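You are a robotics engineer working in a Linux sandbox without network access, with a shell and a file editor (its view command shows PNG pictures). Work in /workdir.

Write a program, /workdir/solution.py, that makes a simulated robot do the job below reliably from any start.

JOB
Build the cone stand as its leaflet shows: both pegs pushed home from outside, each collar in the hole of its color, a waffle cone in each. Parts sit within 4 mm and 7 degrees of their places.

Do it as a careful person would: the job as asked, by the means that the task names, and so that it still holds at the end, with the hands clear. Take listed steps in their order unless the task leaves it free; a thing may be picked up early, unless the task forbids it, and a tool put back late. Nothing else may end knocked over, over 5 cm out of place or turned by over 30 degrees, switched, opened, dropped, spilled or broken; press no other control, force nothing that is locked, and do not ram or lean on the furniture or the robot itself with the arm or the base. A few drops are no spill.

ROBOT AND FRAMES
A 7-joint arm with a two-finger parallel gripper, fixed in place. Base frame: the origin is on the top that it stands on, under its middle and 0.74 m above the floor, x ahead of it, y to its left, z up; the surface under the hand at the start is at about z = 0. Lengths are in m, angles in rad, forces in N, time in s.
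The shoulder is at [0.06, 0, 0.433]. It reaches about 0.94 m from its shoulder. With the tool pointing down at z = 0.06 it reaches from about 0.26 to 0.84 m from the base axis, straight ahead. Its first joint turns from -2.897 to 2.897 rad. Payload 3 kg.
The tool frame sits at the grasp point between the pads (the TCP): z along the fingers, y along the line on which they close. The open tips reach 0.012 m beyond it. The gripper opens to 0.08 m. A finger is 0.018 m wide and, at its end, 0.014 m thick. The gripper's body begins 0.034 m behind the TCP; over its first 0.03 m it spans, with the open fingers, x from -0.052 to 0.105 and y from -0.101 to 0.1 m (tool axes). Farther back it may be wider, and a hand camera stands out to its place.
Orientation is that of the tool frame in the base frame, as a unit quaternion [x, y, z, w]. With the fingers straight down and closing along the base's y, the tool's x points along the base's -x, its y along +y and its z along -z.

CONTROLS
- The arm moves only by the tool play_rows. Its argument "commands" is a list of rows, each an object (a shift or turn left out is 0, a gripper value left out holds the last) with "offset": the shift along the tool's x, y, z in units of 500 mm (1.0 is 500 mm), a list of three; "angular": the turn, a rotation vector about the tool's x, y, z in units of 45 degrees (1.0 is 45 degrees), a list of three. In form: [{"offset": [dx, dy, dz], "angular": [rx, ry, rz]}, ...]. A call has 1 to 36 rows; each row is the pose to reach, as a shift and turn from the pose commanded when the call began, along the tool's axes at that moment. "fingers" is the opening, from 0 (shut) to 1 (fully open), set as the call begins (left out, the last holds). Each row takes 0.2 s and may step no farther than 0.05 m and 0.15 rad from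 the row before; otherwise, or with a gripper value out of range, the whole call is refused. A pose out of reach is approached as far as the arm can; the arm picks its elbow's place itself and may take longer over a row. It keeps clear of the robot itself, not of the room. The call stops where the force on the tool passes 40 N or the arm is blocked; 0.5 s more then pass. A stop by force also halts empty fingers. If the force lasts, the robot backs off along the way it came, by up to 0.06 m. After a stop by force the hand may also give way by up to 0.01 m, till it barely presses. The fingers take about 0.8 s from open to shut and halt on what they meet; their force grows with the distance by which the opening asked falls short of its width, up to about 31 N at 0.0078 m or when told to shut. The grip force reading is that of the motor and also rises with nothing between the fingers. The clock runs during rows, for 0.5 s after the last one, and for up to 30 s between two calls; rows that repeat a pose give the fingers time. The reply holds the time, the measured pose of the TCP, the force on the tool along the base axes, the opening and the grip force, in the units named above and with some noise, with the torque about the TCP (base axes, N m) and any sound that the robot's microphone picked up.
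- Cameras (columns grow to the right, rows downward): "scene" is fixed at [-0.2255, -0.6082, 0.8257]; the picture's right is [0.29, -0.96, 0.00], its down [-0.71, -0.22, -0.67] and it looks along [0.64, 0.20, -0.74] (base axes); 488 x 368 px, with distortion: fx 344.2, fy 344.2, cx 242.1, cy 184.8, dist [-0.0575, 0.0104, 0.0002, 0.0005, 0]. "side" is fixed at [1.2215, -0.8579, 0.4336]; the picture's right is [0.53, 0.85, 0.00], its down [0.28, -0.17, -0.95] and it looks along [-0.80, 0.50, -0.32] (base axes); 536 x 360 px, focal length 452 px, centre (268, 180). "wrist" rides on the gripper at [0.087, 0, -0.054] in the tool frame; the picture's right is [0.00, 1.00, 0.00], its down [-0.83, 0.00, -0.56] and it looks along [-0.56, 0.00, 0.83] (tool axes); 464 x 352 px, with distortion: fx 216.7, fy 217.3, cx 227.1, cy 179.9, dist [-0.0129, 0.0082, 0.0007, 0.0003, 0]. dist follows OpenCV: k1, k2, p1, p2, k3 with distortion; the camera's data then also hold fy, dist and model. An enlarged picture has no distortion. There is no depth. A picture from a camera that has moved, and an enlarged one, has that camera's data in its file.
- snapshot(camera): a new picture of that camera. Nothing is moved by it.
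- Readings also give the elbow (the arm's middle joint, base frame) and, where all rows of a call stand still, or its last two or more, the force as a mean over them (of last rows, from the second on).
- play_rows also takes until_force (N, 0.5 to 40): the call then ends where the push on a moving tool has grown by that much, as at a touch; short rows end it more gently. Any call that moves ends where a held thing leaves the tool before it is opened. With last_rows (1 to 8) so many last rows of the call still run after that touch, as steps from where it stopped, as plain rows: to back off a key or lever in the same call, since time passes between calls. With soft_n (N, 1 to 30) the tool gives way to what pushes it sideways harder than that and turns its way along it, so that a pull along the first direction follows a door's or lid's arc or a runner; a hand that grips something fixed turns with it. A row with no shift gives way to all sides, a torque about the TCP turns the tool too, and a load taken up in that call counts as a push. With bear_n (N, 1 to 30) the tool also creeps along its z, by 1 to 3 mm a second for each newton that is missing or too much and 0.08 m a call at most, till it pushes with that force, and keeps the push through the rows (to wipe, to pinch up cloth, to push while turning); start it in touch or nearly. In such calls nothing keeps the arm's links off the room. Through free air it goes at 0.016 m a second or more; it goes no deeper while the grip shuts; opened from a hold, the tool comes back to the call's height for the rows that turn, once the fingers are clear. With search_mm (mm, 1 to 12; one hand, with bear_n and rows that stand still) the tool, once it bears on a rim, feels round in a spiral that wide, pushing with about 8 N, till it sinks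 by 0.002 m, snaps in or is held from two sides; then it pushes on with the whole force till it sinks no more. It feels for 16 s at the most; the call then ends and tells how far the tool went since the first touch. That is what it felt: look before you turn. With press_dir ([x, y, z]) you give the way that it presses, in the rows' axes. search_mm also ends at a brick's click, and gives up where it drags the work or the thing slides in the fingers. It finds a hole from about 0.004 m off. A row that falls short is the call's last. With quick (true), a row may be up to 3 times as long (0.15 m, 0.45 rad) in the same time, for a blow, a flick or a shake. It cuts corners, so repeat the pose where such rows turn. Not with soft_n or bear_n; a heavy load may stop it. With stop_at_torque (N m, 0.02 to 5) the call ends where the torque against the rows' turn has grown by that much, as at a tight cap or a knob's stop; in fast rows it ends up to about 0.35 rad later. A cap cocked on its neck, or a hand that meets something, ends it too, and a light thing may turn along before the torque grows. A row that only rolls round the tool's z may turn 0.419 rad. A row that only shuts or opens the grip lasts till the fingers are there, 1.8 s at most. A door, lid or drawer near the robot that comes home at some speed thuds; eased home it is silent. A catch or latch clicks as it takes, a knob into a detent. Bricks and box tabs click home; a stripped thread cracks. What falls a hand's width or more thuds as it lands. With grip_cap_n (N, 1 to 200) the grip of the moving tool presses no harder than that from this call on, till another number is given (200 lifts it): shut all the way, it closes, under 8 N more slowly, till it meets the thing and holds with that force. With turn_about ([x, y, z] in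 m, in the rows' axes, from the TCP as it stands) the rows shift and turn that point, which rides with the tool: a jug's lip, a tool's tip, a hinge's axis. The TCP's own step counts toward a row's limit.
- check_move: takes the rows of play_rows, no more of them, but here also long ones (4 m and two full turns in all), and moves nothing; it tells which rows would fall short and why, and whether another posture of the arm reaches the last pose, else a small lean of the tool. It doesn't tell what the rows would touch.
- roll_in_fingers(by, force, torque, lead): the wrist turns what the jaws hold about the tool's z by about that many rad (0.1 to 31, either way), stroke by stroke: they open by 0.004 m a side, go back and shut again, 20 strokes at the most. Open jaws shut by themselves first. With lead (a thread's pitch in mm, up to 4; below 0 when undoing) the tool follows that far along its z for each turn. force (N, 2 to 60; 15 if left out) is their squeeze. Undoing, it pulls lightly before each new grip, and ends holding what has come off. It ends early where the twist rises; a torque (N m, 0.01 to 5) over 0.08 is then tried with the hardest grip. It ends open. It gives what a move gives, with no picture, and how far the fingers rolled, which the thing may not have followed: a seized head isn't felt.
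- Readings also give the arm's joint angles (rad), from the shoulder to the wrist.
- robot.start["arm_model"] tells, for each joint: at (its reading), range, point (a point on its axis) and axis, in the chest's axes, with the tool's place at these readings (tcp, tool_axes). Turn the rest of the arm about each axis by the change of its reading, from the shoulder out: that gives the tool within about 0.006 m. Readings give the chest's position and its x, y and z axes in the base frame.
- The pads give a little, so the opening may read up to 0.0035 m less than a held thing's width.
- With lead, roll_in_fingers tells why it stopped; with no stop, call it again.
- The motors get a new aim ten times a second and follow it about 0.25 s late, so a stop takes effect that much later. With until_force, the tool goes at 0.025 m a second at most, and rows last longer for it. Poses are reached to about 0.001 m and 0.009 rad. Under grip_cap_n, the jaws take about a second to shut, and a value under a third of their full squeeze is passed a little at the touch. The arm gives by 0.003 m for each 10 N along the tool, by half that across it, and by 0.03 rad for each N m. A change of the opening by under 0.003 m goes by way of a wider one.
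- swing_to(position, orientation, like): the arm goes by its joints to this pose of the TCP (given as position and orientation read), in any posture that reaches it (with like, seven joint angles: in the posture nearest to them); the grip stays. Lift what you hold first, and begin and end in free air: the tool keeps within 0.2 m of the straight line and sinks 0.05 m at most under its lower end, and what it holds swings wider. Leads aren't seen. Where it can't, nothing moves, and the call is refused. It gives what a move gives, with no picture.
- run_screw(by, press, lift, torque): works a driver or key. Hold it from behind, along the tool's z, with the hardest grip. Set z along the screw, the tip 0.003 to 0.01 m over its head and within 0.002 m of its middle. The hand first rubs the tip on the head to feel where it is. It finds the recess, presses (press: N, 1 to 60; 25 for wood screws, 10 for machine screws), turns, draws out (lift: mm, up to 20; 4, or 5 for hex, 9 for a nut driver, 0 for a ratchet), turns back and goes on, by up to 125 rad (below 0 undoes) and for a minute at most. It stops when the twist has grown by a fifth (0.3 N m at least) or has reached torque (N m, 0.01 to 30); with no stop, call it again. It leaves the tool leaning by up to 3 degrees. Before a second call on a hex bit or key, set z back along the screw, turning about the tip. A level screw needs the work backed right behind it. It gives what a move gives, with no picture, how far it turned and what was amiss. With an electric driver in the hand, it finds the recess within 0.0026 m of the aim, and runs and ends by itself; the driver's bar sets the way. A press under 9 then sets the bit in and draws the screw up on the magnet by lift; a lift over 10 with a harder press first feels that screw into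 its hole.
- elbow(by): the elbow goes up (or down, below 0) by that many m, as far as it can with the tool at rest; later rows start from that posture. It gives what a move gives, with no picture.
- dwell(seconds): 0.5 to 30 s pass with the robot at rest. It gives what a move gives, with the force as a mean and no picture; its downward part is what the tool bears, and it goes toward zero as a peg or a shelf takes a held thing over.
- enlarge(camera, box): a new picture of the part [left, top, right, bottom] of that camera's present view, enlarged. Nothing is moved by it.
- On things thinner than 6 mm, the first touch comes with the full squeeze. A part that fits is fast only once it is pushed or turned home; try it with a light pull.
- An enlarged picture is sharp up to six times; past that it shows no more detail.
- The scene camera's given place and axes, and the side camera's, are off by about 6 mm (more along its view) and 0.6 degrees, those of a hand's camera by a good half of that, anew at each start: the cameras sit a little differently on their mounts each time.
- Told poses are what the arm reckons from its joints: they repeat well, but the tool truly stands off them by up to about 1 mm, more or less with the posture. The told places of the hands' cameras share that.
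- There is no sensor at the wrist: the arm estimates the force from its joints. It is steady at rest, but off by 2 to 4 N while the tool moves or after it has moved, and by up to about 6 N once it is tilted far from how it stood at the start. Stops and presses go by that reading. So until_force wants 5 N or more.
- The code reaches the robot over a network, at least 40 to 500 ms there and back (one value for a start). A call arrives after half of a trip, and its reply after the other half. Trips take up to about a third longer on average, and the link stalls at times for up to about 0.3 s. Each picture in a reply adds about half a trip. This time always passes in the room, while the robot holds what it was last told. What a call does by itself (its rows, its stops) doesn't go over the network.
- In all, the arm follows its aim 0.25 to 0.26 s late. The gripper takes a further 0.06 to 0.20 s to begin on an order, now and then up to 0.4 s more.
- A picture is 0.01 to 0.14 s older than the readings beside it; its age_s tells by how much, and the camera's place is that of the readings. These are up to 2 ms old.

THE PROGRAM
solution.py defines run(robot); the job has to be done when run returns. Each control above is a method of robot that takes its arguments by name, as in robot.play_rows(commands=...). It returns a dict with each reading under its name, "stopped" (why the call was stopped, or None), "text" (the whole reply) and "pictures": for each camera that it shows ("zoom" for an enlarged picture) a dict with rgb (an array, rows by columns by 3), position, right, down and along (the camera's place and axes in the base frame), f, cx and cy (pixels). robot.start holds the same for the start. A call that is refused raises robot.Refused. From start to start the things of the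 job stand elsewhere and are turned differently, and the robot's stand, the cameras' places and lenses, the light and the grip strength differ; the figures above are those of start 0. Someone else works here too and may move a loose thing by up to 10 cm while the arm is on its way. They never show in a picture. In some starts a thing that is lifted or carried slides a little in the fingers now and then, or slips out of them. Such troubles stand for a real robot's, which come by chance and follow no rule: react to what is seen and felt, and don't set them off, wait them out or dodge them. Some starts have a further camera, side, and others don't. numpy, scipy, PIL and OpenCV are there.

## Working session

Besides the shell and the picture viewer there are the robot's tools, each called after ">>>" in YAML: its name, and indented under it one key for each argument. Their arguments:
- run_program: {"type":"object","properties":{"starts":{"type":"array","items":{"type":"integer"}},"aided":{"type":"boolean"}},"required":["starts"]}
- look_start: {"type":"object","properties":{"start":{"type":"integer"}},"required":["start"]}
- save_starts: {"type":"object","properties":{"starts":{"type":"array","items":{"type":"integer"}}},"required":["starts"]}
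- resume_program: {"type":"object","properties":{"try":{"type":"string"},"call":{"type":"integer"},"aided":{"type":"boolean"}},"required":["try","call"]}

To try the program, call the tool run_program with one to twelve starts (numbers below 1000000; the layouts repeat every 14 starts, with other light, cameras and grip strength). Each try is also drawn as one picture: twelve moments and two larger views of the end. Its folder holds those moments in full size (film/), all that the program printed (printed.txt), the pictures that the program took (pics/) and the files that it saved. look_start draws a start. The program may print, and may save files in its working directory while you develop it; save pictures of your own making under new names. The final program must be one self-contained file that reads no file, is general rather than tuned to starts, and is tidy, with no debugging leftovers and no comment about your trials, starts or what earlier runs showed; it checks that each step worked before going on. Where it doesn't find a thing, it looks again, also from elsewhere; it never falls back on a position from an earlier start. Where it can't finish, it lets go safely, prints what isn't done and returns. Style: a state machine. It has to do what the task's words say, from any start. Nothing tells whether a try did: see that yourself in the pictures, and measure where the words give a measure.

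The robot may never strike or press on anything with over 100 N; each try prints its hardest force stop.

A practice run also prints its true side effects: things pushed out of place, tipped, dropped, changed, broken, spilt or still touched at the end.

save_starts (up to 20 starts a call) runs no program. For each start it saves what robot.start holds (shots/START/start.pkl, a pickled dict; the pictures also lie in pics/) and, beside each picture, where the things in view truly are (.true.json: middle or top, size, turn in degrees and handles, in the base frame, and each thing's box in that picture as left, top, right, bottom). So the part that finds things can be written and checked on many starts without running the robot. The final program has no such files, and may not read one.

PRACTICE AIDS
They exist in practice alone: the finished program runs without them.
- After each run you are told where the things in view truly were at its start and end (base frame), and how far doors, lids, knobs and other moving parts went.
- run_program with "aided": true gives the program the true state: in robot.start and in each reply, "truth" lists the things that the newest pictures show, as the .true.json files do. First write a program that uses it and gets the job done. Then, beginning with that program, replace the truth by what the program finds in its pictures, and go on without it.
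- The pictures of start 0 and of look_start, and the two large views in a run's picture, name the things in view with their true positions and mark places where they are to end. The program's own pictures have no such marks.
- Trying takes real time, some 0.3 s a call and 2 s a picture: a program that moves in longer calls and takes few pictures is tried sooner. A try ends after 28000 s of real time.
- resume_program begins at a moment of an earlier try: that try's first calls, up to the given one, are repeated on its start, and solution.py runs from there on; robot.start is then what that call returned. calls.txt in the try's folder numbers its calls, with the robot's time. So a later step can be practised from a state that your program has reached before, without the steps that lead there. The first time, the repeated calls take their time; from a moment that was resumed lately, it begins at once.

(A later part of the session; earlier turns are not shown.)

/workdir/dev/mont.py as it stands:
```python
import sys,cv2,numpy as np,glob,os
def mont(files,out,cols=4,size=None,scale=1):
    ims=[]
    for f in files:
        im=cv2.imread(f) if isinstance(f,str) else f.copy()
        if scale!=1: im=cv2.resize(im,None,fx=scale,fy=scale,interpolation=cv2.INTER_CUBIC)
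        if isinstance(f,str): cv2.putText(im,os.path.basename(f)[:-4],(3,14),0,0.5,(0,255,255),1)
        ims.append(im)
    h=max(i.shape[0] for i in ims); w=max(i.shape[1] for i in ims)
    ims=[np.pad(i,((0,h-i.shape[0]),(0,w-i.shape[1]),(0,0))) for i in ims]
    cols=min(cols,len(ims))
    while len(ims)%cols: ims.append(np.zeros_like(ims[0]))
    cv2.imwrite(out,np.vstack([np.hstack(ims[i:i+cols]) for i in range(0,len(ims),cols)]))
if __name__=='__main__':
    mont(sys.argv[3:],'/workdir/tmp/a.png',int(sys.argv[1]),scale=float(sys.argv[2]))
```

View /workdir/tmp/a.png

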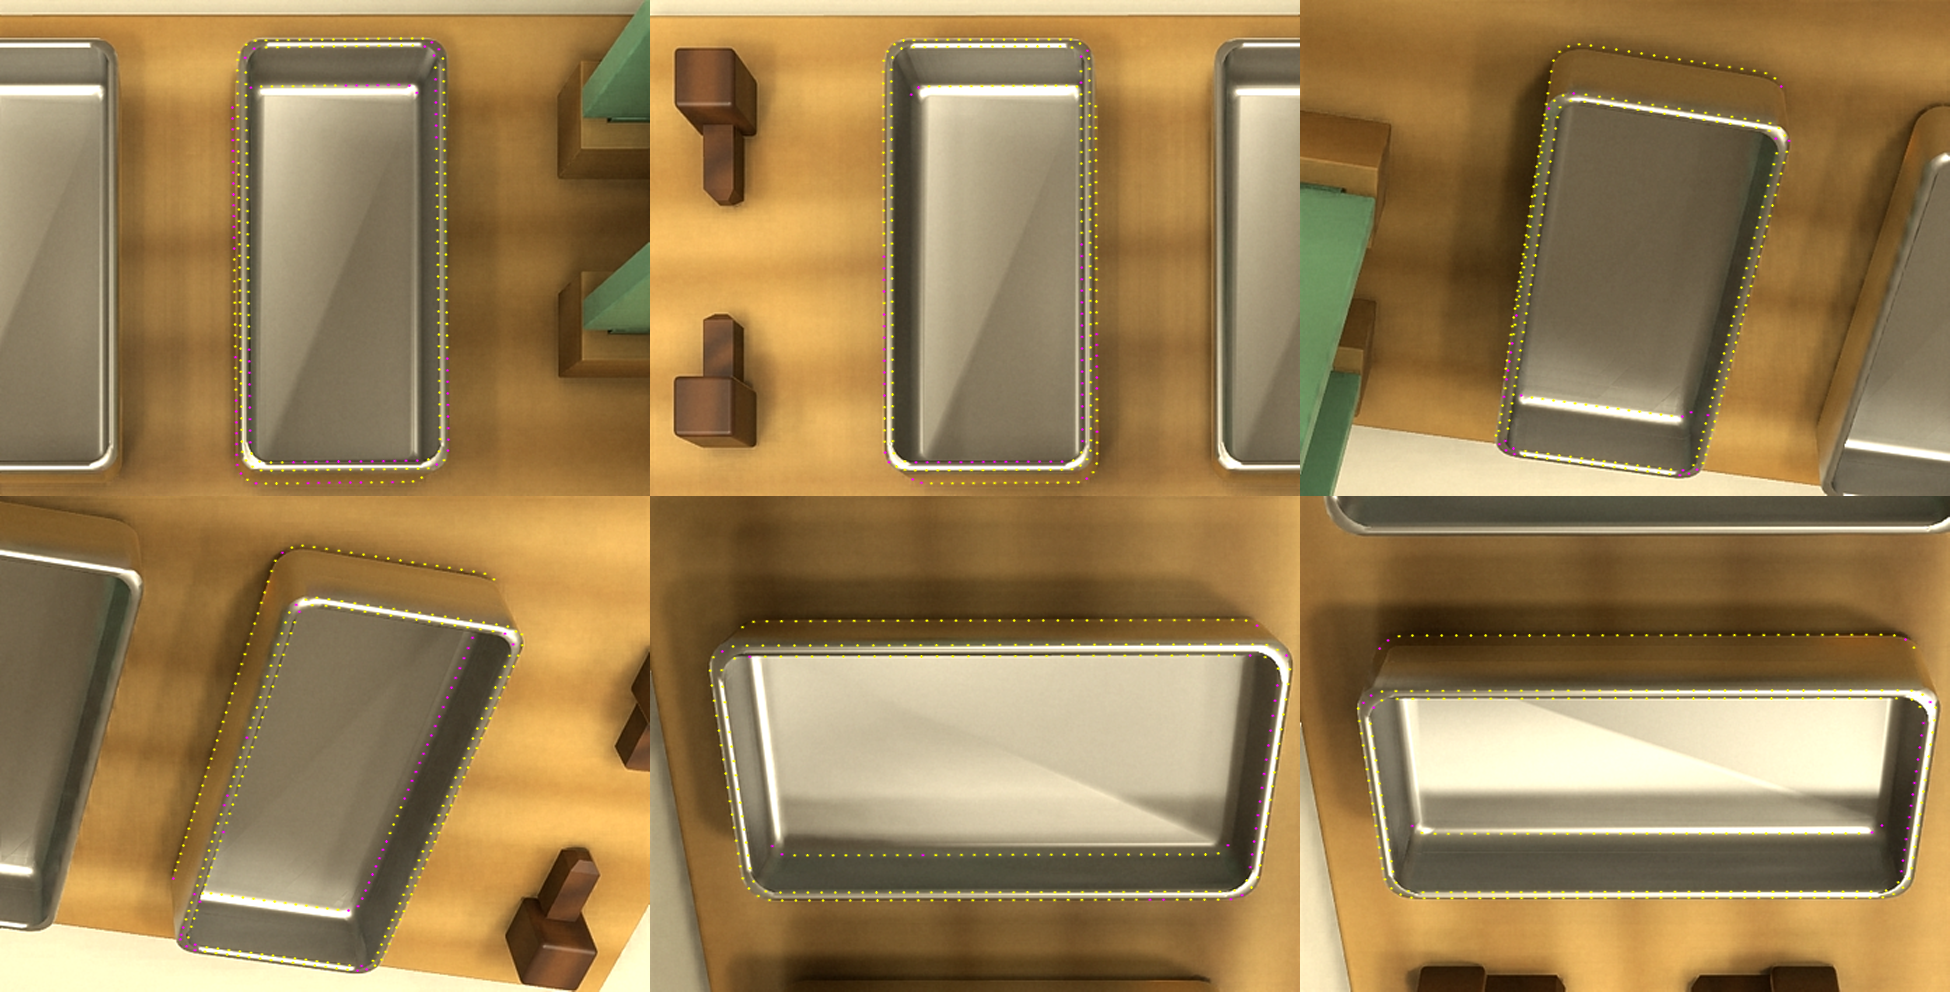

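```bash
cd /workdir; ls; ls dev src runs; cat src/a_head.py src/b_shapes.py
```

```text
dev
pics
runs
shots
solution.py
src
start0
tmp
dev:
arm1.py
base0.py
kin.py
lg.py
lib.py
m8.py
mont.py
ortho.py
proto.py
r.py
t1.py
t2.py
t3.py
t4.py
t5.py
t6.py
t7.py
vis0.py

runs:
002_start1
003_start1
004_start0
005_start0
006_start0
007_start0
008_start0
008_start1
008_start10
008_start11
008_start2
008_start3
008_start4
008_start5
008_start6
008_start7
008_start8
008_start9
009_start0
010_start0
011_start0
012_start0
013_start0

src:
a_head.py
b_shapes.py
c_vision.py
"""Builds the cone stand as its leaflet shows.

The parts are found with the wrist camera by fitting their models to the pictures.  Grasps and paths are
planned on a height map of everything that was found.  A state machine (Builder) takes the parts in the
leaflet's order, and looks at each one before it is gripped, in the hand, and again in its place.
Lengths are in m and angles in rad, except in the part models, which are in mm.
"""
import itertools
from collections import namedtuple
from functools import cached_property

import cv2
import numpy as np
from scipy.spatial.transform import Rotation

MM = 1e-3
DEG = np.pi / 180
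UP = np.array([0.0, 0.0, 1.0])


class Trouble(Exception):
    """A step did not go as planned."""


# ---------------------------------------------------------------- poses (4 x 4, singly or in stacks)

def pose(at=(0, 0, 0), turn=(0, 0, 0)):
    """The pose with this origin and this rotation vector."""
    at, turn = np.broadcast_arrays(np.asarray(at, float), np.asarray(turn, float))
    result = np.zeros(at.shape[:-1] + (4, 4))
    result[..., :3, :3] = Rotation.from_rotvec(turn.reshape(-1, 3).copy()).as_matrix().reshape(at.shape + (3,))
    result[..., :3, 3] = at
    result[..., 3, 3] = 1
    return result


def spin(axis, angle):
    """Turns about the x, y or z axis (0, 1 or 2)."""
    return pose(turn=np.multiply.outer(angle, np.eye(3)[axis]))


def from_axes(at, x, y, z):
    result = pose(at)
    result[:3, :3] = Rotation.from_matrix(np.column_stack([x, y, z])).as_matrix()
    return result


def inverse(frame):
    return np.linalg.inv(frame)


def rotvec(frame):
    return Rotation.from_matrix(frame[..., :3, :3]).as_rotvec()


def carry(frame, points):
    """Points given in the frame (or in each of a stack of frames), in the frame's parent."""
    return points @ frame[..., :3, :3].swapaxes(-1, -2) + frame[..., None, :3, 3]


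def raised(frame, height):
    return pose(np.multiply.outer(height, UP)) @ frame


def heading(frame):
    return np.arctan2(frame[1, 0], frame[0, 0])


def norm(vectors):
    return np.linalg.norm(vectors, axis=-1)


def unit(vectors):
    return vectors / (norm(vectors)[..., None] + 1e-12)


def span(reach, step):
    """Evenly spaced values from -reach to reach, zero among them."""
    return np.linspace(-reach, reach, 2 * int(np.ceil(reach / step - 1e-9)) + 1)


def grid(*axes):
    return np.stack(np.meshgrid(*axes, indexing='ij'), -1).reshape(-1, len(axes))


def some(rows, count):
    """At most so many of the rows, taken from all over."""
    return rows[np.sort(np.random.default_rng(0).permutation(len(rows))[:count])]


# ---------------------------------------------------------------- models of the parts

AIR, SLATE, STEEL, GREEN, WOOD, BROWN, WAFFLE, PURPLE, PINK, BLACK, BLUE, TABLE = range(12)


class Prism:
    """A prism (in mm) over a rectangle of half sizes a, b with corner radius r, wider at its top by grow."""

    def __init__(self, tint, a, b, bottom, top, x=0, y=0, r=0, grow=0):
        self.tint = tint
        self.middle, self.half = np.array([x, y]) * MM, np.array([a, b]) * MM
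        self.bottom, self.top, self.r = bottom * MM, top * MM, r * MM
        self.slope = grow / (top - bottom)
        self.round = a == b == r

    def holds(self, points):
        x, y = (np.abs(points[..., k] - self.middle[k]) - self.half[k] + self.r for k in (0, 1))
        z = points[..., 2]
        outside = np.hypot(np.maximum(x, 0), np.maximum(y, 0)) - self.r if self.r else np.maximum(x, y)
        return (outside <= self.slope * (z - self.bottom)) & (z >= self.bottom) & (z <= self.top)

    def outline(self, z, step):
        """Points round the prism at this height, and their outward directions."""
        grown = self.slope * (z - self.bottom)
        r = self.r + grown if self.r else 0
        core = self.half + grown - r
        points, angles = [], []
        for side in range(4):
            first, second = (core * [(1, -1), (1, 1), (-1, 1), (-1, -1)][k % 4] for k in (side, side + 1))
            count = int(np.ceil(norm(second - first) / step - 1e-6))
            points += [first + (second - first) * (k + 0.5) / count for k in range(count)]
            angles += [side] * count
            count = int(np.ceil(r * np.pi / 2 / step))
            points += [second] * count
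            angles += [side + (k + 0.5) / count for k in range(count)]
        angles = np.array(angles) * np.pi / 2
        outward = np.c_[np.cos(angles), np.sin(angles), 0 * angles]
        return np.c_[np.array(points) + self.middle, 0 * angles + z] + r * outward, outward

    def heights(self, step):
        count = int(np.ceil((self.top - self.bottom) / step))
        return self.bottom + (self.top - self.bottom) * (np.arange(count) + 0.5) / count

    def edges(self, step):
        """Rows of a point and a direction along the prism's edges."""
        rows = []
        for z in (self.bottom, self.top):
            points, outward = self.outline(z, step)
            rows.append(np.c_[points, np.cross(UP, outward)])
        for corner in grid((-1, 1), (-1, 1)) if not self.r else ():
            z = self.heights(step)
            places = self.middle + corner * (self.half + self.slope * (z[:, None] - self.bottom))
            along = np.r_[corner * self.slope, 1]
            rows.append(np.c_[places, z, np.tile(along / norm(along), (len(z), 1))])
        return np.vstack(rows)

    def contour(self, eye, step):
        """Like edges, for the two lines at which a round prism curves out of sight."""
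        off = eye[:2] - self.middle
        cosine = (self.r + self.slope * (eye[2] - self.bottom)) / (norm(off) + 1e-9)
        rows = [np.empty((0, 6))]
        for side in (-1, 1) if self.round and abs(cosine) < 0.97 else ():
            angle = np.arctan2(off[1], off[0]) + side * np.arccos(cosine)
            outward, z = np.array([np.cos(angle), np.sin(angle)]), self.heights(step)
            places = self.middle + np.outer(self.r + self.slope * (z - self.bottom), outward)
            along = np.r_[outward * self.slope, 1]
            rows.append(np.c_[places, z, np.tile(along / norm(along), (len(z), 1))])
        return np.vstack(rows)

    def skin(self, step):
        """Rows of a point and a direction across the prism's faces."""
        rows = [np.c_[self.outline(z, step)] for z in self.heights(step)]
        for z in (self.bottom, self.top):
            half = self.half + self.slope * (z - self.bottom) - 1e-5
            places = self.middle + grid(span(half[0], step), span(half[1], step))
            points = np.c_[places, np.full(len(places), z)]
            points = points[self.holds(points)]
            rows.append(np.c_[points, np.tile(UP, (len(points), 1))])
        return np.vstack(rows)


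def disc(tint, r, bottom, top, x=0, grow=0):
    return Prism(tint, r, r, bottom, top, x=x, r=r, grow=grow)


Pinch = namedtuple('Pinch', 'at heading width opening cost')


class Shape:
    """A solid made of prisms; later ones override earlier ones, and those of AIR cut holes.

    Its origin is the middle of its underside as it sits in the stand.  symmetry counts the turns about z
    that leave it alike, rests are the turns in which it can lie, pinches (in mm) where it can be gripped.
    """

    def __init__(self, name, prisms, step=3, rounding=0, symmetry=1, rests=((0, 0, 0),), lifts=(0,), pinches=(), squeeze=200):
        self.name, self.prisms, self.step, self.squeeze = name, prisms, step * MM, squeeze
        self.rounding, self.lifts, self.pinches = rounding * MM, np.array(lifts) * MM, pinches
        self.twins = spin(2, np.arange(symmetry) * 2 * np.pi / symmetry)
        self.turns = pose(turn=np.array(rests, float) * DEG)
        solids = [p for p in prisms if p.tint != AIR]
        halves = [p.half + max(p.slope, 0) * (p.top - p.bottom) for p in solids]
        self.low = np.min([np.r_[p.middle - h, p.bottom] for p, h in zip(solids, halves)], 0)
        self.high = np.max([np.r_[p.middle + h, p.top] for p, h in zip(solids, halves)], 0)
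        self.middle = (self.low + self.high) / 2
        self.radius = norm(self.high - self.low) / 2
        self.corners = grid(*zip(self.low, self.high))

    def tint_at(self, points):
        tints = np.zeros(points.shape[:-1], int)
        for prism in self.prisms:
            tints[prism.holds(points)] = prism.tint
        return tints

    @cached_property
    def creases(self):
        """The edges at which the surface bends or changes colour, and the way out of those that are square."""
        edges = np.vstack([p.edges(self.step) for p in self.prisms])
        edges = edges[np.sort(np.unique(np.round(edges[:, :3], 4), axis=0, return_index=True)[1])]
        first = unit(np.cross(edges[:, 3:], np.where(np.abs(edges[:, 5:]) > 0.3, [1.0, 0, 0], UP)))
        angles = (np.arange(12)[:, None, None] + 0.4) * np.pi / 6
        probes = np.cos(angles) * first + np.sin(angles) * np.cross(edges[:, 3:], first)
        tints = self.tint_at(edges[:, :3] + 0.3 * MM * probes)
        solid = (tints != AIR).sum(0)
        painted = tints.max(0) != np.where(tints == AIR, TABLE, tints).min(0)
        outward = unit((probes * (tints == AIR)[..., None]).sum(0)) * (solid == 3)[:, None]
        return np.c_[edges, outward][(solid > 0) & (solid < 12) & ((solid != 6) | painted)]

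    def edges(self, eye):
        """Rows of a point and a direction along each line that it shows to an eye in its own frame."""
        edges = np.vstack([self.creases] + [np.pad(p.contour(eye, self.step), ((0, 0), (0, 3)))
                                            for p in self.prisms if p.tint != AIR])
        points, along, outward = np.split(edges, 3, axis=1)
        aside = np.cross(unit(eye - points), along)
        end_on, aside = norm(aside) < 0.25, unit(aside)
        aside *= np.where(self.tint_at(points + 0.2 * MM * aside) == AIR, 1, -1)[:, None]
        shown = ~end_on & ~self.hides(points + 0.2 * MM * aside, eye)
        facing = (aside * outward).sum(1, keepdims=True)
        bulge = np.where(np.abs(facing) > 0.71, aside * np.sign(facing), outward)
        return np.c_[points + self.rounding * (bulge - np.sqrt(2) * outward), along][shown]

    @cached_property
    def skin(self):
        """Rows of a point on the surface and its tint."""
        rows = np.vstack([p.skin(1.4 * MM) for p in self.prisms])
        inner, outer = (self.tint_at(rows[:, :3] + side * 0.2 * MM * rows[:, 3:]) for side in (-1, 1))
        return np.c_[rows[:, :3], inner + outer][(inner == AIR) != (outer == AIR)]

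    @cached_property
    def points(self):
        """A thinner cloud of surface points."""
        points = self.skin[:, :3]
        return points[np.unique(np.round(points / (5 * MM)), axis=0, return_index=True)[1]]

    @cached_property
    def rests(self):
        """The poses in which it can lie with its middle over the origin."""
        middles = carry(self.turns, self.middle[None])[:, 0]
        lowest = carry(self.turns, self.skin[:, :3])[..., 2].min(1)
        return pose(-np.c_[middles[:, :2], lowest]) @ self.turns

    def headings(self, frame):
        """The angle about the vertical after which it looks the same again as it lies."""
        return 2 * np.pi / (len(self.twins) if abs(frame[2, 2]) > 0.9 else 1)

    def hides(self, points, eye):
        """Which of the points it keeps from an eye; all in its own frame."""
        rays = eye - points
        rays /= norm(rays)[:, None]
        with np.errstate(divide='ignore', invalid='ignore'):
            walls = (np.array([self.low, self.high])[:, None] - points) / rays
        enter = np.maximum(np.nanmax(walls.min(0), 1), 0.8 * MM)
        leave = np.minimum(np.nanmin(walls.max(0), 1), norm(eye - points))
        hidden = enter < leave
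        steps = enter[hidden] + (leave - enter)[hidden] * np.linspace(0.01, 0.99, 36)[:, None] ** 1.6
        hidden[hidden] = self.tint_at(points[hidden] + steps[..., None] * rays[hidden]).any(0)
        return hidden


RECESS_X, SLOT_X = 62, 140
RINGS = {PURPLE: -93, PINK: -31, BLACK: 31, BLUE: 93}
COLOUR_NAMES = {PURPLE: 'purple', PINK: 'pink', BLACK: 'black', BLUE: 'blue'}
BOTH = (-1, 1)

FOOT = Shape('foot', [Prism(SLATE, 165, 50, 0, 24)]
             + [Prism(AIR, 57.4, 28.4, 16, 24, x=s * RECESS_X) for s in BOTH]
             + [Prism(AIR, 4.6, 20.7, 6, 24, x=s * SLOT_X) for s in BOTH], step=4, symmetry=2)

DISH = Shape('dish', [Prism(STEEL, 56, 27, 0, 22, r=6), Prism(AIR, 53.5, 24.5, 2, 22, r=4)],
             symmetry=2, rests=((0, 0, 0), (180, 0, 0), (90, 0, 0)))

UPRIGHT = Shape('upright', [Prism(GREEN, 2, 18, 0, 2, grow=2), Prism(GREEN, 4, 20, 2, 18),
                            Prism(GREEN, 4, 28, 18, 100), Prism(GREEN, 4, 15, 100, 128),
                            Prism(GREEN, 4, 15, 128, 130, grow=-2), Prism(AIR, 4, 4.6, 108, 117.4)],
                step=2, symmetry=2, rests=((0, 0, 0), (0, 90, 0)), lifts=(0.7,))

RACK = Shape('rack', [Prism(GREEN, 162, 29, 0, 8)]
             + [disc(tint, 26.2, 7.5, 8, x=x) for tint, x in RINGS.items()]
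             + [disc(AIR, 22.4, 0, 8, x=x) for x in RINGS.values()]
             + [Prism(AIR, 4.9, 15.9, 0, 8, x=s * SLOT_X) for s in BOTH], step=4, lifts=(8, 0))

PEG = Shape('peg', [Prism(BROWN, 8, 8, 0, 18, x=-10), Prism(BROWN, 10, 4, 0, 8, x=8)], step=1.2)

COLLARS = {tint: Shape(name + ' collar', [disc(tint, 21.5, 0, 8), disc(tint, 26.5, 8, 18),
                                          disc(AIR, 15.3, 0, 18, grow=3)], step=2, symmetry=24)
           for tint, name in COLOUR_NAMES.items()}

CONE = Shape('cone', [disc(WAFFLE, 3.2, 0, 102, grow=18.9), disc(BROWN, 22.4, 102, 120, grow=3.3),
                      disc(AIR, 3, 10, 120, grow=20.5)],
             step=2, symmetry=24, rests=((0, 180, 0), (0, 79.5, 0)))

PART_TRAY = Shape('tray of stand parts', [Prism(WOOD, 119.5, 172, 0, 10), Prism(WOOD, 119.5, 4, 10, 34, y=168)]
                  + [Prism(WOOD, 35, 3.5, 10, 18, x=80, y=s * 124 - 5.5) for s in BOTH]
                  + [Prism(WOOD, 12, 29, 10, 27, x=x, y=105.5) for x in (-85, -30)], step=6)
CONE_TRAY = Shape('tray of cones', [Prism(WOOD, 100, 172, 0, 10), Prism(WOOD, 100, 4, 10, 34, y=168)], step=6)


def hand_shape(opening):
    """The gripper and its camera in the tool frame."""
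    gap = opening / MM / 2
    return Shape('hand', [Prism(BLACK, 9, 7.25, -8, 12, y=s * (gap + 7.25)) for s in BOTH]
                 + [Prism(BLACK, 10.5, 10.5, -34, -8, y=s * (gap + 14.5)) for s in BOTH]
                 + [Prism(BLACK, 21, 102, -60, -34), Prism(BLACK, 31, 102, -140, -60),
                    Prism(BLACK, 17, 18, -81, -43, x=-36), Prism(BLACK, 19, 15, -83, -47, x=91),
                    Prism(BLACK, 30, 7, -98, -68, x=50), disc(BLACK, 46, -170, -105)])
```

```bash
cd /workdir; cat src/c_vision.py; cat dev/lib.py; cat dev/t5.py
```

```text
# ---------------------------------------------------------------- seeing

# Hue of each tint against the white of the table: log(red / green), log(blue / green) and log(brightness),
# and how far each of these may stray.
PALETTE = {
    SLATE: ((-0.02, 0.04, -1.1), (0.12, 0.14, 0.75)),
    STEEL: ((0.02, -0.03, -0.75), (0.16, 0.2, 0.65)),
    GREEN: ((-0.28, -0.12, -0.6), (0.2, 0.2, 1.0)),
    WOOD: ((0.24, -0.5, -0.4), (0.16, 0.28, 0.7)),
    BROWN: ((0.29, -0.38, -1.3), (0.2, 0.34, 0.8)),
    WAFFLE: ((0.36, -0.66, -0.4), (0.17, 0.28, 0.8)),
    PURPLE: ((0.28, 0.47, -0.7), (0.2, 0.24, 1.0)),
    PINK: ((0.62, 0.2, -0.4), (0.3, 0.17, 0.9)),
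    BLACK: ((0.0, -0.12, -1.6), (0.3, 0.26, 0.85)),
    BLUE: ((-0.2, 0.48, -0.6), (0.3, 0.26, 1.0)),
    TABLE: ((0, 0, 0), (0.1, 0.15, 0.55)),
}

LYING = np.array([30 * MM, 30 * MM, 0.3 * MM, 0.002, 0.002, 0.5])
FREE = np.array([10 * MM, 10 * MM, 10 * MM, 0.2, 0.2, 0.2])

Thing = namedtuple('Thing', 'shape pose')
Match = namedtuple('Match', 'pose support colour seen')


class View:
    """An undistorted picture.  The camera truly stands at told @ mount."""

    def __init__(self, picture, mount, white=None):
        self.told = from_axes(picture['position'], picture['right'], picture['down'], picture['along'])
        self.camera = self.told @ mount
        self.f, self.centre = picture['f'], np.array([picture['cx'], picture['cy']])
        self.rgb = np.asarray(picture['rgb'], np.float32) / 255
        self.size = np.array(self.rgb.shape[1::-1])
        self.white = white
        self.blockers = []
        self.spreads = {}
        lab = cv2.GaussianBlur(cv2.cvtColor(self.rgb, cv2.COLOR_RGB2Lab), (0, 0), 1.0)
        self.slopes = [cv2.Sobel(lab, -1, 1 - k, k, scale=1 / 8) for k in (0, 1)]
        self.grain = float(np.percentile(norm(self.slopes[0]), 35))

    @property
    def eye(self):
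        return self.camera[:3, 3]

    def project(self, points):
        """Pixels of points in the room, and their distances along the camera's axis."""
        local = (points - self.eye) @ self.camera[:3, :3]
        depth = np.maximum(local[..., 2], 1e-3)
        return self.centre + self.f * local[..., :2] / depth[..., None], depth

    def covers(self, pixels):
        return ((pixels > 2) & (pixels < self.size - 3)).all(-1)

    def normals(self, points, directions):
        """Directions in the picture across edges in the room."""
        along = self.project(points + 1e-4 * directions)[0] - self.project(points)[0]
        return unit(along[..., ::-1] * (-1, 1))

    def eye_in(self, frame):
        return carry(inverse(frame), self.eye[None])[0]

    def in_sight(self, points):
        """Which points in the room are in the picture and not behind a blocker."""
        free = self.covers(self.project(points)[0])
        for shape, frame in self.blockers:
            free[free] = ~shape.hides(carry(inverse(frame), points[free]), self.eye_in(frame))
        return free

    def edges(self, thing):
        edges = thing.shape.edges(self.eye_in(thing.pose))
        return edges[self.in_sight(carry(thing.pose, edges[:, :3]))]

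    def skin(self, thing, count):
        skin = some(thing.shape.skin, 3 * count)
        skin = skin[~thing.shape.hides(skin[:, :3], self.eye_in(thing.pose))]
        return skin[self.in_sight(carry(thing.pose, skin[:, :3]))]

    @cached_property
    def hues(self):
        red, green, blue = np.moveaxis(np.log((cv2.GaussianBlur(self.rgb, (0, 0), 1.2) + 0.03) / (self.white + 0.03)), -1, 0)
        return np.dstack([red - green, blue - green, np.maximum(np.maximum(red, green), blue)])

    @cached_property
    def tints(self):
        """For each tint, how well each pixel goes with it."""
        maps = np.zeros((TABLE + 1,) + self.rgb.shape[:2], np.float32)
        for tint, (usual, leeway) in PALETTE.items():
            maps[tint] = 1 / (1 + (((self.hues - usual) / leeway) ** 2).sum(-1) ** 3)
        return maps

    @cached_property
    def ridges(self):
        """For each of 8 directions, how clearly an edge runs across it at each pixel."""
        across, down = self.slopes
        whole = (across ** 2 + down ** 2).sum(-1) + 1e-9
        maps = []
        for angle in np.arange(8) * np.pi / 8:
            part = ((across * np.float32(np.cos(angle)) + down * np.float32(np.sin(angle))) ** 2).sum(-1)
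            maps.append(part / (part + (4 * self.grain + 0.4) ** 2) * (part / whole) ** 3)
        return maps

    def spread(self, pixels):
        """The ridges, widened by so many pixels."""
        if pixels not in self.spreads:
            widen = np.ones((2 * pixels + 1,) * 2, np.uint8)
            self.spreads[pixels] = np.array([cv2.GaussianBlur(cv2.dilate(m, widen), (0, 0), 0.6 * pixels + 0.5)
                                             for m in self.ridges])
        return self.spreads[pixels]

    def average(self, maps, layers, pixels):
        """The mean of the maps over rows of pixels; what is out of the picture counts little."""
        column, row = np.moveaxis(np.clip(pixels + 0.5, 0, self.size - 1).astype(int), -1, 0)
        return np.where(self.covers(pixels), maps[layers, row, column], 0.25).mean(-1)

    def colour_score(self, poses, skin):
        return self.average(self.tints, skin[:, 3].astype(int), self.project(carry(poses, skin[:, :3]))[0])

    def edge_score(self, poses, edges, slack):
        points = carry(poses, edges[:, :3])
        pixels, depth = self.project(points)
        normals = self.normals(points, edges[:, 3:] @ poses[..., :3, :3].swapaxes(-1, -2))
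        layers = np.round(np.arctan2(normals[..., 1], normals[..., 0]) * 8 / np.pi).astype(int) % 8
        return self.average(self.spread(int(slack * self.f / depth.mean() + 0.5)), layers, pixels)

    def trace(self, thing, reach):
        """Seeks the picture's edges across those of the thing, within reach.

        Gives the thing's edge points in sight, the pixels found for them, the directions sought in and
        whether anything was found.
        """
        edges = self.edges(thing)
        points = carry(thing.pose, edges[:, :3])
        pixels, depth = self.project(points)
        normals = self.normals(points, edges[:, 3:] @ thing.pose[:3, :3].T)
        if not len(points):
            return edges[:, :3], pixels, normals, np.zeros(0, bool)
        reach = np.clip(reach * self.f / depth, 2.0, 40)[:, None]
        steps = np.arange(-int(reach.max()) - 2, int(reach.max()) + 3)
        along = normals[:, ::-1] * (-1, 1)
        lines = (pixels + np.array([-2, 0, 2])[:, None, None] * along)[:, :, None] + normals[:, None] * steps[:, None]
        slopes = np.stack([np.mean([cv2.remap(slope, line, None, cv2.INTER_LINEAR) for line in lines.astype(np.float32)], 0)
                           for slope in self.slopes], -1)
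        size, askew = (norm((slopes * way[:, None, None]).sum(-1)) for way in (normals, along))
        before, here, after, steps = size[:, :-2], size[:, 1:-1], size[:, 2:], steps[1:-1]
        peaks = (here >= before) & (here > after) & (np.abs(steps) <= reach)
        peaks &= (here > 2 * self.grain + 0.15) & (here > 2.2 * askew[:, 1:-1])
        merit = peaks * here / (here + 4 * self.grain + 1) * np.exp(-1.4 * (steps / reach) ** 2)
        best = np.arange(len(merit)), merit.argmax(1)
        between = 0.5 * (before - after)[best] / np.minimum((before - 2 * here + after)[best], -1e-9)
        found = pixels + normals * (steps[best[1]] + np.clip(between, -0.5, 0.5))[:, None]
        return edges[:, :3], found, normals, peaks[best]

    def misfit(self, frame, traced):
        """How far traced points lie off their edges (in m, at the thing), with their places and the way off."""
        points, found, normals, _ = traced
        world = carry(frame, points)
        pixels, depth = self.project(world)
        outward = np.c_[normals, -((pixels - self.centre) * normals).sum(1) / self.f] @ self.camera[:3, :3].T
        return ((pixels - found) * normals).sum(1) * depth / self.f, world, outward, depth / self.f


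def fit(views, thing, leeway, basis=None, reaches=(2.5, 1.5, 1.0, 1.0), mount=False):
    """Moves the thing's model onto the edges in the views, within a leeway along and about the axes of a basis.

    With mount, the camera's seat on the hand is corrected too.
    """
    shape, start = thing
    basis = pose(carry(start, shape.middle[None])[0]) if basis is None else basis
    weights = np.r_[1 / leeway, np.repeat([1 / (4 * MM), 1 / 0.01], 3) if mount else []] ** 2
    change, cameras = np.zeros(len(weights)), [view.camera for view in views]
    frame = start
    for reach in reaches:
        traces = [view.trace(Thing(shape, frame), reach * MM) for view in views]
        for _ in range(3):
            stiffness, pull = np.diag(weights), -weights * change
            for view, traced in zip(views, traces):
                off, world, outward, pixel = view.misfit(frame, traced)
                slopes = [motion_slopes(basis, world, outward)]
                slopes = np.hstack(slopes + [-motion_slopes(view.camera, world, outward)] * mount)
                scale = np.maximum(0.2 * reach * MM, 0.5 * pixel)
                trust = traced[3] / (1 + (off / scale) ** 2) / np.maximum(0.6 * MM, 1.5 * pixel) ** 2
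                stiffness += slopes.T @ (slopes * trust[:, None])
                pull -= slopes.T @ (off * trust)
            change += np.linalg.solve(stiffness, pull)
            frame = basis @ pose(change[:3], change[3:6]) @ inverse(basis) @ start
            for view, camera in zip(views, cameras) if mount else ():
                view.camera = camera @ pose(change[6:9], change[9:])
    return judge(views, Thing(shape, frame))


def motion_slopes(basis, points, directions):
    """How far points go along their directions for a shift along, or a turn about, each axis of a basis."""
    return np.c_[directions @ basis[:3, :3], np.cross(points - basis[:3, 3], directions) @ basis[:3, :3]]


def judge(views, thing):
    """How much of the thing's edges and colours the views bear out, and what share of its edges they show."""
    hits, colours = [], []
    for view in views:
        traced = view.trace(thing, 1.0 * MM)
        off, _, _, pixel = view.misfit(thing.pose, traced)
        hits.append(traced[3] & (np.abs(off) < np.maximum(0.6 * MM, 1.2 * pixel)))
        skin = view.skin(thing, 100)
        if len(skin):
            colours.append(view.colour_score(thing.pose, skin))
    hits = np.concatenate(hits)
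    return Match(thing.pose, hits.sum() / (len(hits) + 5), np.mean(colours or [0]),
                 len(hits) / len(views) / len(thing.shape.creases))


def slide(view, thing, reach, step, basis):
    """The pose that suits the view best among those within reach along and about the axes of a basis."""
    steps = step / np.repeat([1, thing.shape.radius], 3)
    offsets = grid(*map(span, reach, steps))
    poses = basis @ pose(offsets[:, :3], offsets[:, 3:]) @ inverse(basis) @ thing.pose
    edges, skin = some(view.edges(thing), 110), view.skin(thing, 30)
    if len(edges) < 8 or len(skin) < 2:
        return thing
    scores = np.concatenate([view.edge_score(part, edges, step / 2) + 0.3 * view.colour_score(part, skin)
                             for part in np.array_split(poses, 1 + len(poses) // 3000)])
    return Thing(thing.shape, poses[np.argmax(scores - 0.02 * norm(offsets / (np.array(reach) + 1e-9)))])


def locate(view, thing, reach=10 * MM, turn=10 * DEG):
    """Fits a thing that lies within reach and turn of where it is thought to lie."""
    turn *= thing.shape.headings(thing.pose) > 1
    for step in (max(3 * MM, reach / 7), 1.5 * MM):
        basis = pose(carry(thing.pose, thing.shape.middle[None])[0])
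        thing = slide(view, thing, (reach, reach, 0, 0, 0, turn), step, basis)
        reach, turn = step, min(turn, 1.5 * step / thing.shape.radius)
    return fit([view], thing, LYING)


def guesses(view, shape, rest, places, count):
    """The poses, lying in this rest at one of the places, whose colours stand out best in the view."""
    skin = some(shape.skin, 400)
    skin = skin[~shape.hides(skin[:, :3], carry(inverse(rest), 2 * UP[None])[0])]
    tints, counts = np.unique(skin[:, 3], return_counts=True)
    skin = np.vstack([some(skin[skin[:, 3] == tint], int(np.ceil(40 * number / len(skin))))
                      for tint, number in zip(tints, counts)])
    hull = cv2.convexHull(carry(rest, shape.points)[:, :2].astype(np.float32))[:, 0]
    border = some(np.concatenate(np.linspace(hull, np.roll(hull, 1, 0), 6)), 24)
    border = np.c_[border * (1 + 8 * MM / np.abs(hull).max(0)), np.zeros(len(border))]
    border = np.c_[carry(inverse(rest), border), np.full(len(border), tints[counts.argmax()])]

    def score(poses):
        return view.colour_score(poses, skin) - 0.5 * view.colour_score(poses, border)

    period = shape.headings(rest)
    turns = spin(2, np.arange(0, period, min(0.4, 15 * MM / shape.radius)) if period > 1 else [0.0]) @ rest
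    places = pose(places)
    scores = np.array([score(places @ turn) for turn in turns])
    best, poses = scores.max(0), places @ turns[scores.argmax(0)]
    found = []
    while len(found) < count and best.max() > 0.1:
        found.append(poses[best.argmax()])
        best[norm(places[:, :2, 3] - places[best.argmax(), :2, 3]) < 22 * MM] = 0
    return found


import pickle,glob,time,sys,os
sys.path.insert(0,'/workdir/dev')
from mont import mont
for _f in sorted(glob.glob('/workdir/src/*.py')): exec(compile(open(_f).read(),_f,'exec'))
np.set_printoptions(suppress=True,linewidth=200,precision=2)
def L8(s): return pickle.load(open(f'/workdir/runs/008_start{s}/log.pkl','rb'))
def truth_things(s):
    import json
    T=json.load(open(f'/workdir/shots/{s%14}/pics/000_scene.true.json'))['things']
    for cam in ('side','wrist'):
        f=f'/workdir/shots/{s%14}/pics/000_{cam}.true.json'
        if os.path.exists(f):
            for t in json.load(open(f))['things']:
                if not any(t['centre']==u['centre'] for u in T): T.append(t)
    out=[]; col=[PINK,BLUE,PURPLE,BLACK]
    for t in sorted(T,key=lambda t:(t['name'],t['centre'][1],t['centre'][0])):
        sh={'slate foot':FOOT,'drip dish':DISH,'upright':UPRIGHT,'locking peg':PEG,'cone rack':RACK,'waffle cone':CONE}.get(t['name'])
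        if t['name']=='cone collar': sh=COLLARS[col.pop(0)]
        out.append(Thing(sh,pose(t['centre'][:2]+[t['foot_top_z'][0]],[0,0,t['yaw']*DEG])@sh.rests[0]))
    return out
def draw(view,things,scale=1,label=None,gain=1):
    im=cv2.resize((np.clip(view.rgb[...,::-1]*gain,0,1)*255).astype(np.uint8),None,fx=scale,fy=scale,interpolation=cv2.INTER_CUBIC)
    for th in things:
        tr=view.trace(th,1.0*MM); off,w,_,px=view.misfit(th.pose,tr); ok=tr[3]&(np.abs(off)<np.maximum(0.6*MM,1.2*px))
        for u,o in zip((view.project(w)[0]+0.5)*scale-0.5,ok):
            cv2.circle(im,(int(u[0]*16),int(u[1]*16)),11,(0,255,255) if o else (255,0,255),-1,cv2.LINE_AA,4)
    if label: cv2.putText(im,str(label),(3,14),0,0.5,(0,255,255),1)
    return im
NOMINAL=from_axes([0.087,0,-0.054],[0,1,0],[-0.8265,0,-0.563],[-0.563,0,0.8265])
def white_of(view):
    px=view.rgb.reshape(-1,3)[::7]; 
    return np.median(px[(px.min(1)>np.percentile(px.min(1),60))&(px.min(1)<np.percentile(px.min(1),90))],0)
def view8(s,i,L=None,_c={}):
    L=L or L8(s); cal=pickle.load(open('/workdir/tmp/cal.pkl','rb'))
    if s not in _c: _c[s]=white_of(View(L[6]['pic'],np.eye(4)))
    v=View(L[i]['pic'],cal[s],_c[s]); h=hand_shape(0.08); h.prisms[4:]=[]; v.blockers=[Thing(h,v.told@inverse(NOMINAL))]; return v
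exec(open('/workdir/dev/lib.py').read())
from collections import defaultdict
R=defaultdict(list); ims=[]; tm=defaultdict(float)
for s in eval(sys.argv[1]):
    L=L8(s); T=truth_things(s)
    for i,shapes in ((2,[PART_TRAY,RACK,DISH,UPRIGHT,PEG,COLLARS[BLACK],CONE]),(4,[CONE_TRAY,*COLLARS.values(),CONE,PEG,DISH]),(6,[FOOT,DISH])):
        v=view8(s,i,L); shown=[]
        for sh in shapes:
            t0=time.time()
            step=np.clip(sh.radius/10,4*MM,12*MM)
            P=np.c_[grid(np.arange(-0.1,1,step),np.arange(-0.55,-0.1,step))]; P=np.c_[P,0*P[:,0]+(0 if sh in (FOOT,PART_TRAY,CONE_TRAY) else 0.01+sh.lifts[0])]
            P=P[v.covers(v.project(P)[0])]
            for ri,rest in enumerate(sh.rests):
              for k,g in enumerate(guesses(v,sh,rest,P,6 if sh.radius<0.1 else 3)):
                m=locate(v,Thing(sh,g),reach=max(8*MM,1.5*step),turn=min(0.4,15*MM/sh.radius))
                d=[norm((m.pose-t.pose)[:3,3]) for t in T if t.shape is sh and norm(rotvec(inverse(t.pose)@m.pose@sh.twins)).min()<0.2]
                good=(min(d+[1])<0.005) if sh not in (PART_TRAY,CONE_TRAY) else m.support>0.5
                R[sh.name,i,ri,good].append((m.support,m.colour,m.seen,k))
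                if good: shown.append(Thing(sh,m.pose))
                if sh in (PART_TRAY,CONE_TRAY) and s<3: print(s,sh.name,m.pose[:2,3]*1e3,'%.1f'%(heading(m.pose)/DEG),np.array(m[1:]))
            tm[sh.name]+=time.time()-t0
        if s in (0,7) and i<6: ims.append(draw(v,shown,1.6))
for k in sorted(R):
    a=np.array(R[k]); p=a[:,0]*a[:,1]**0.5; print(k,len(a),('min' if k[3] else 'max'),a.min(0)[:3] if k[3] else a.max(0)[:3],'merit %.2f'%(p.min() if k[3] else p.max()),a[p.argmax()] if not k[3] else '')
print({k:round(v,1) for k,v in tm.items()})
mont(ims,'/workdir/tmp/a.png',2)
```

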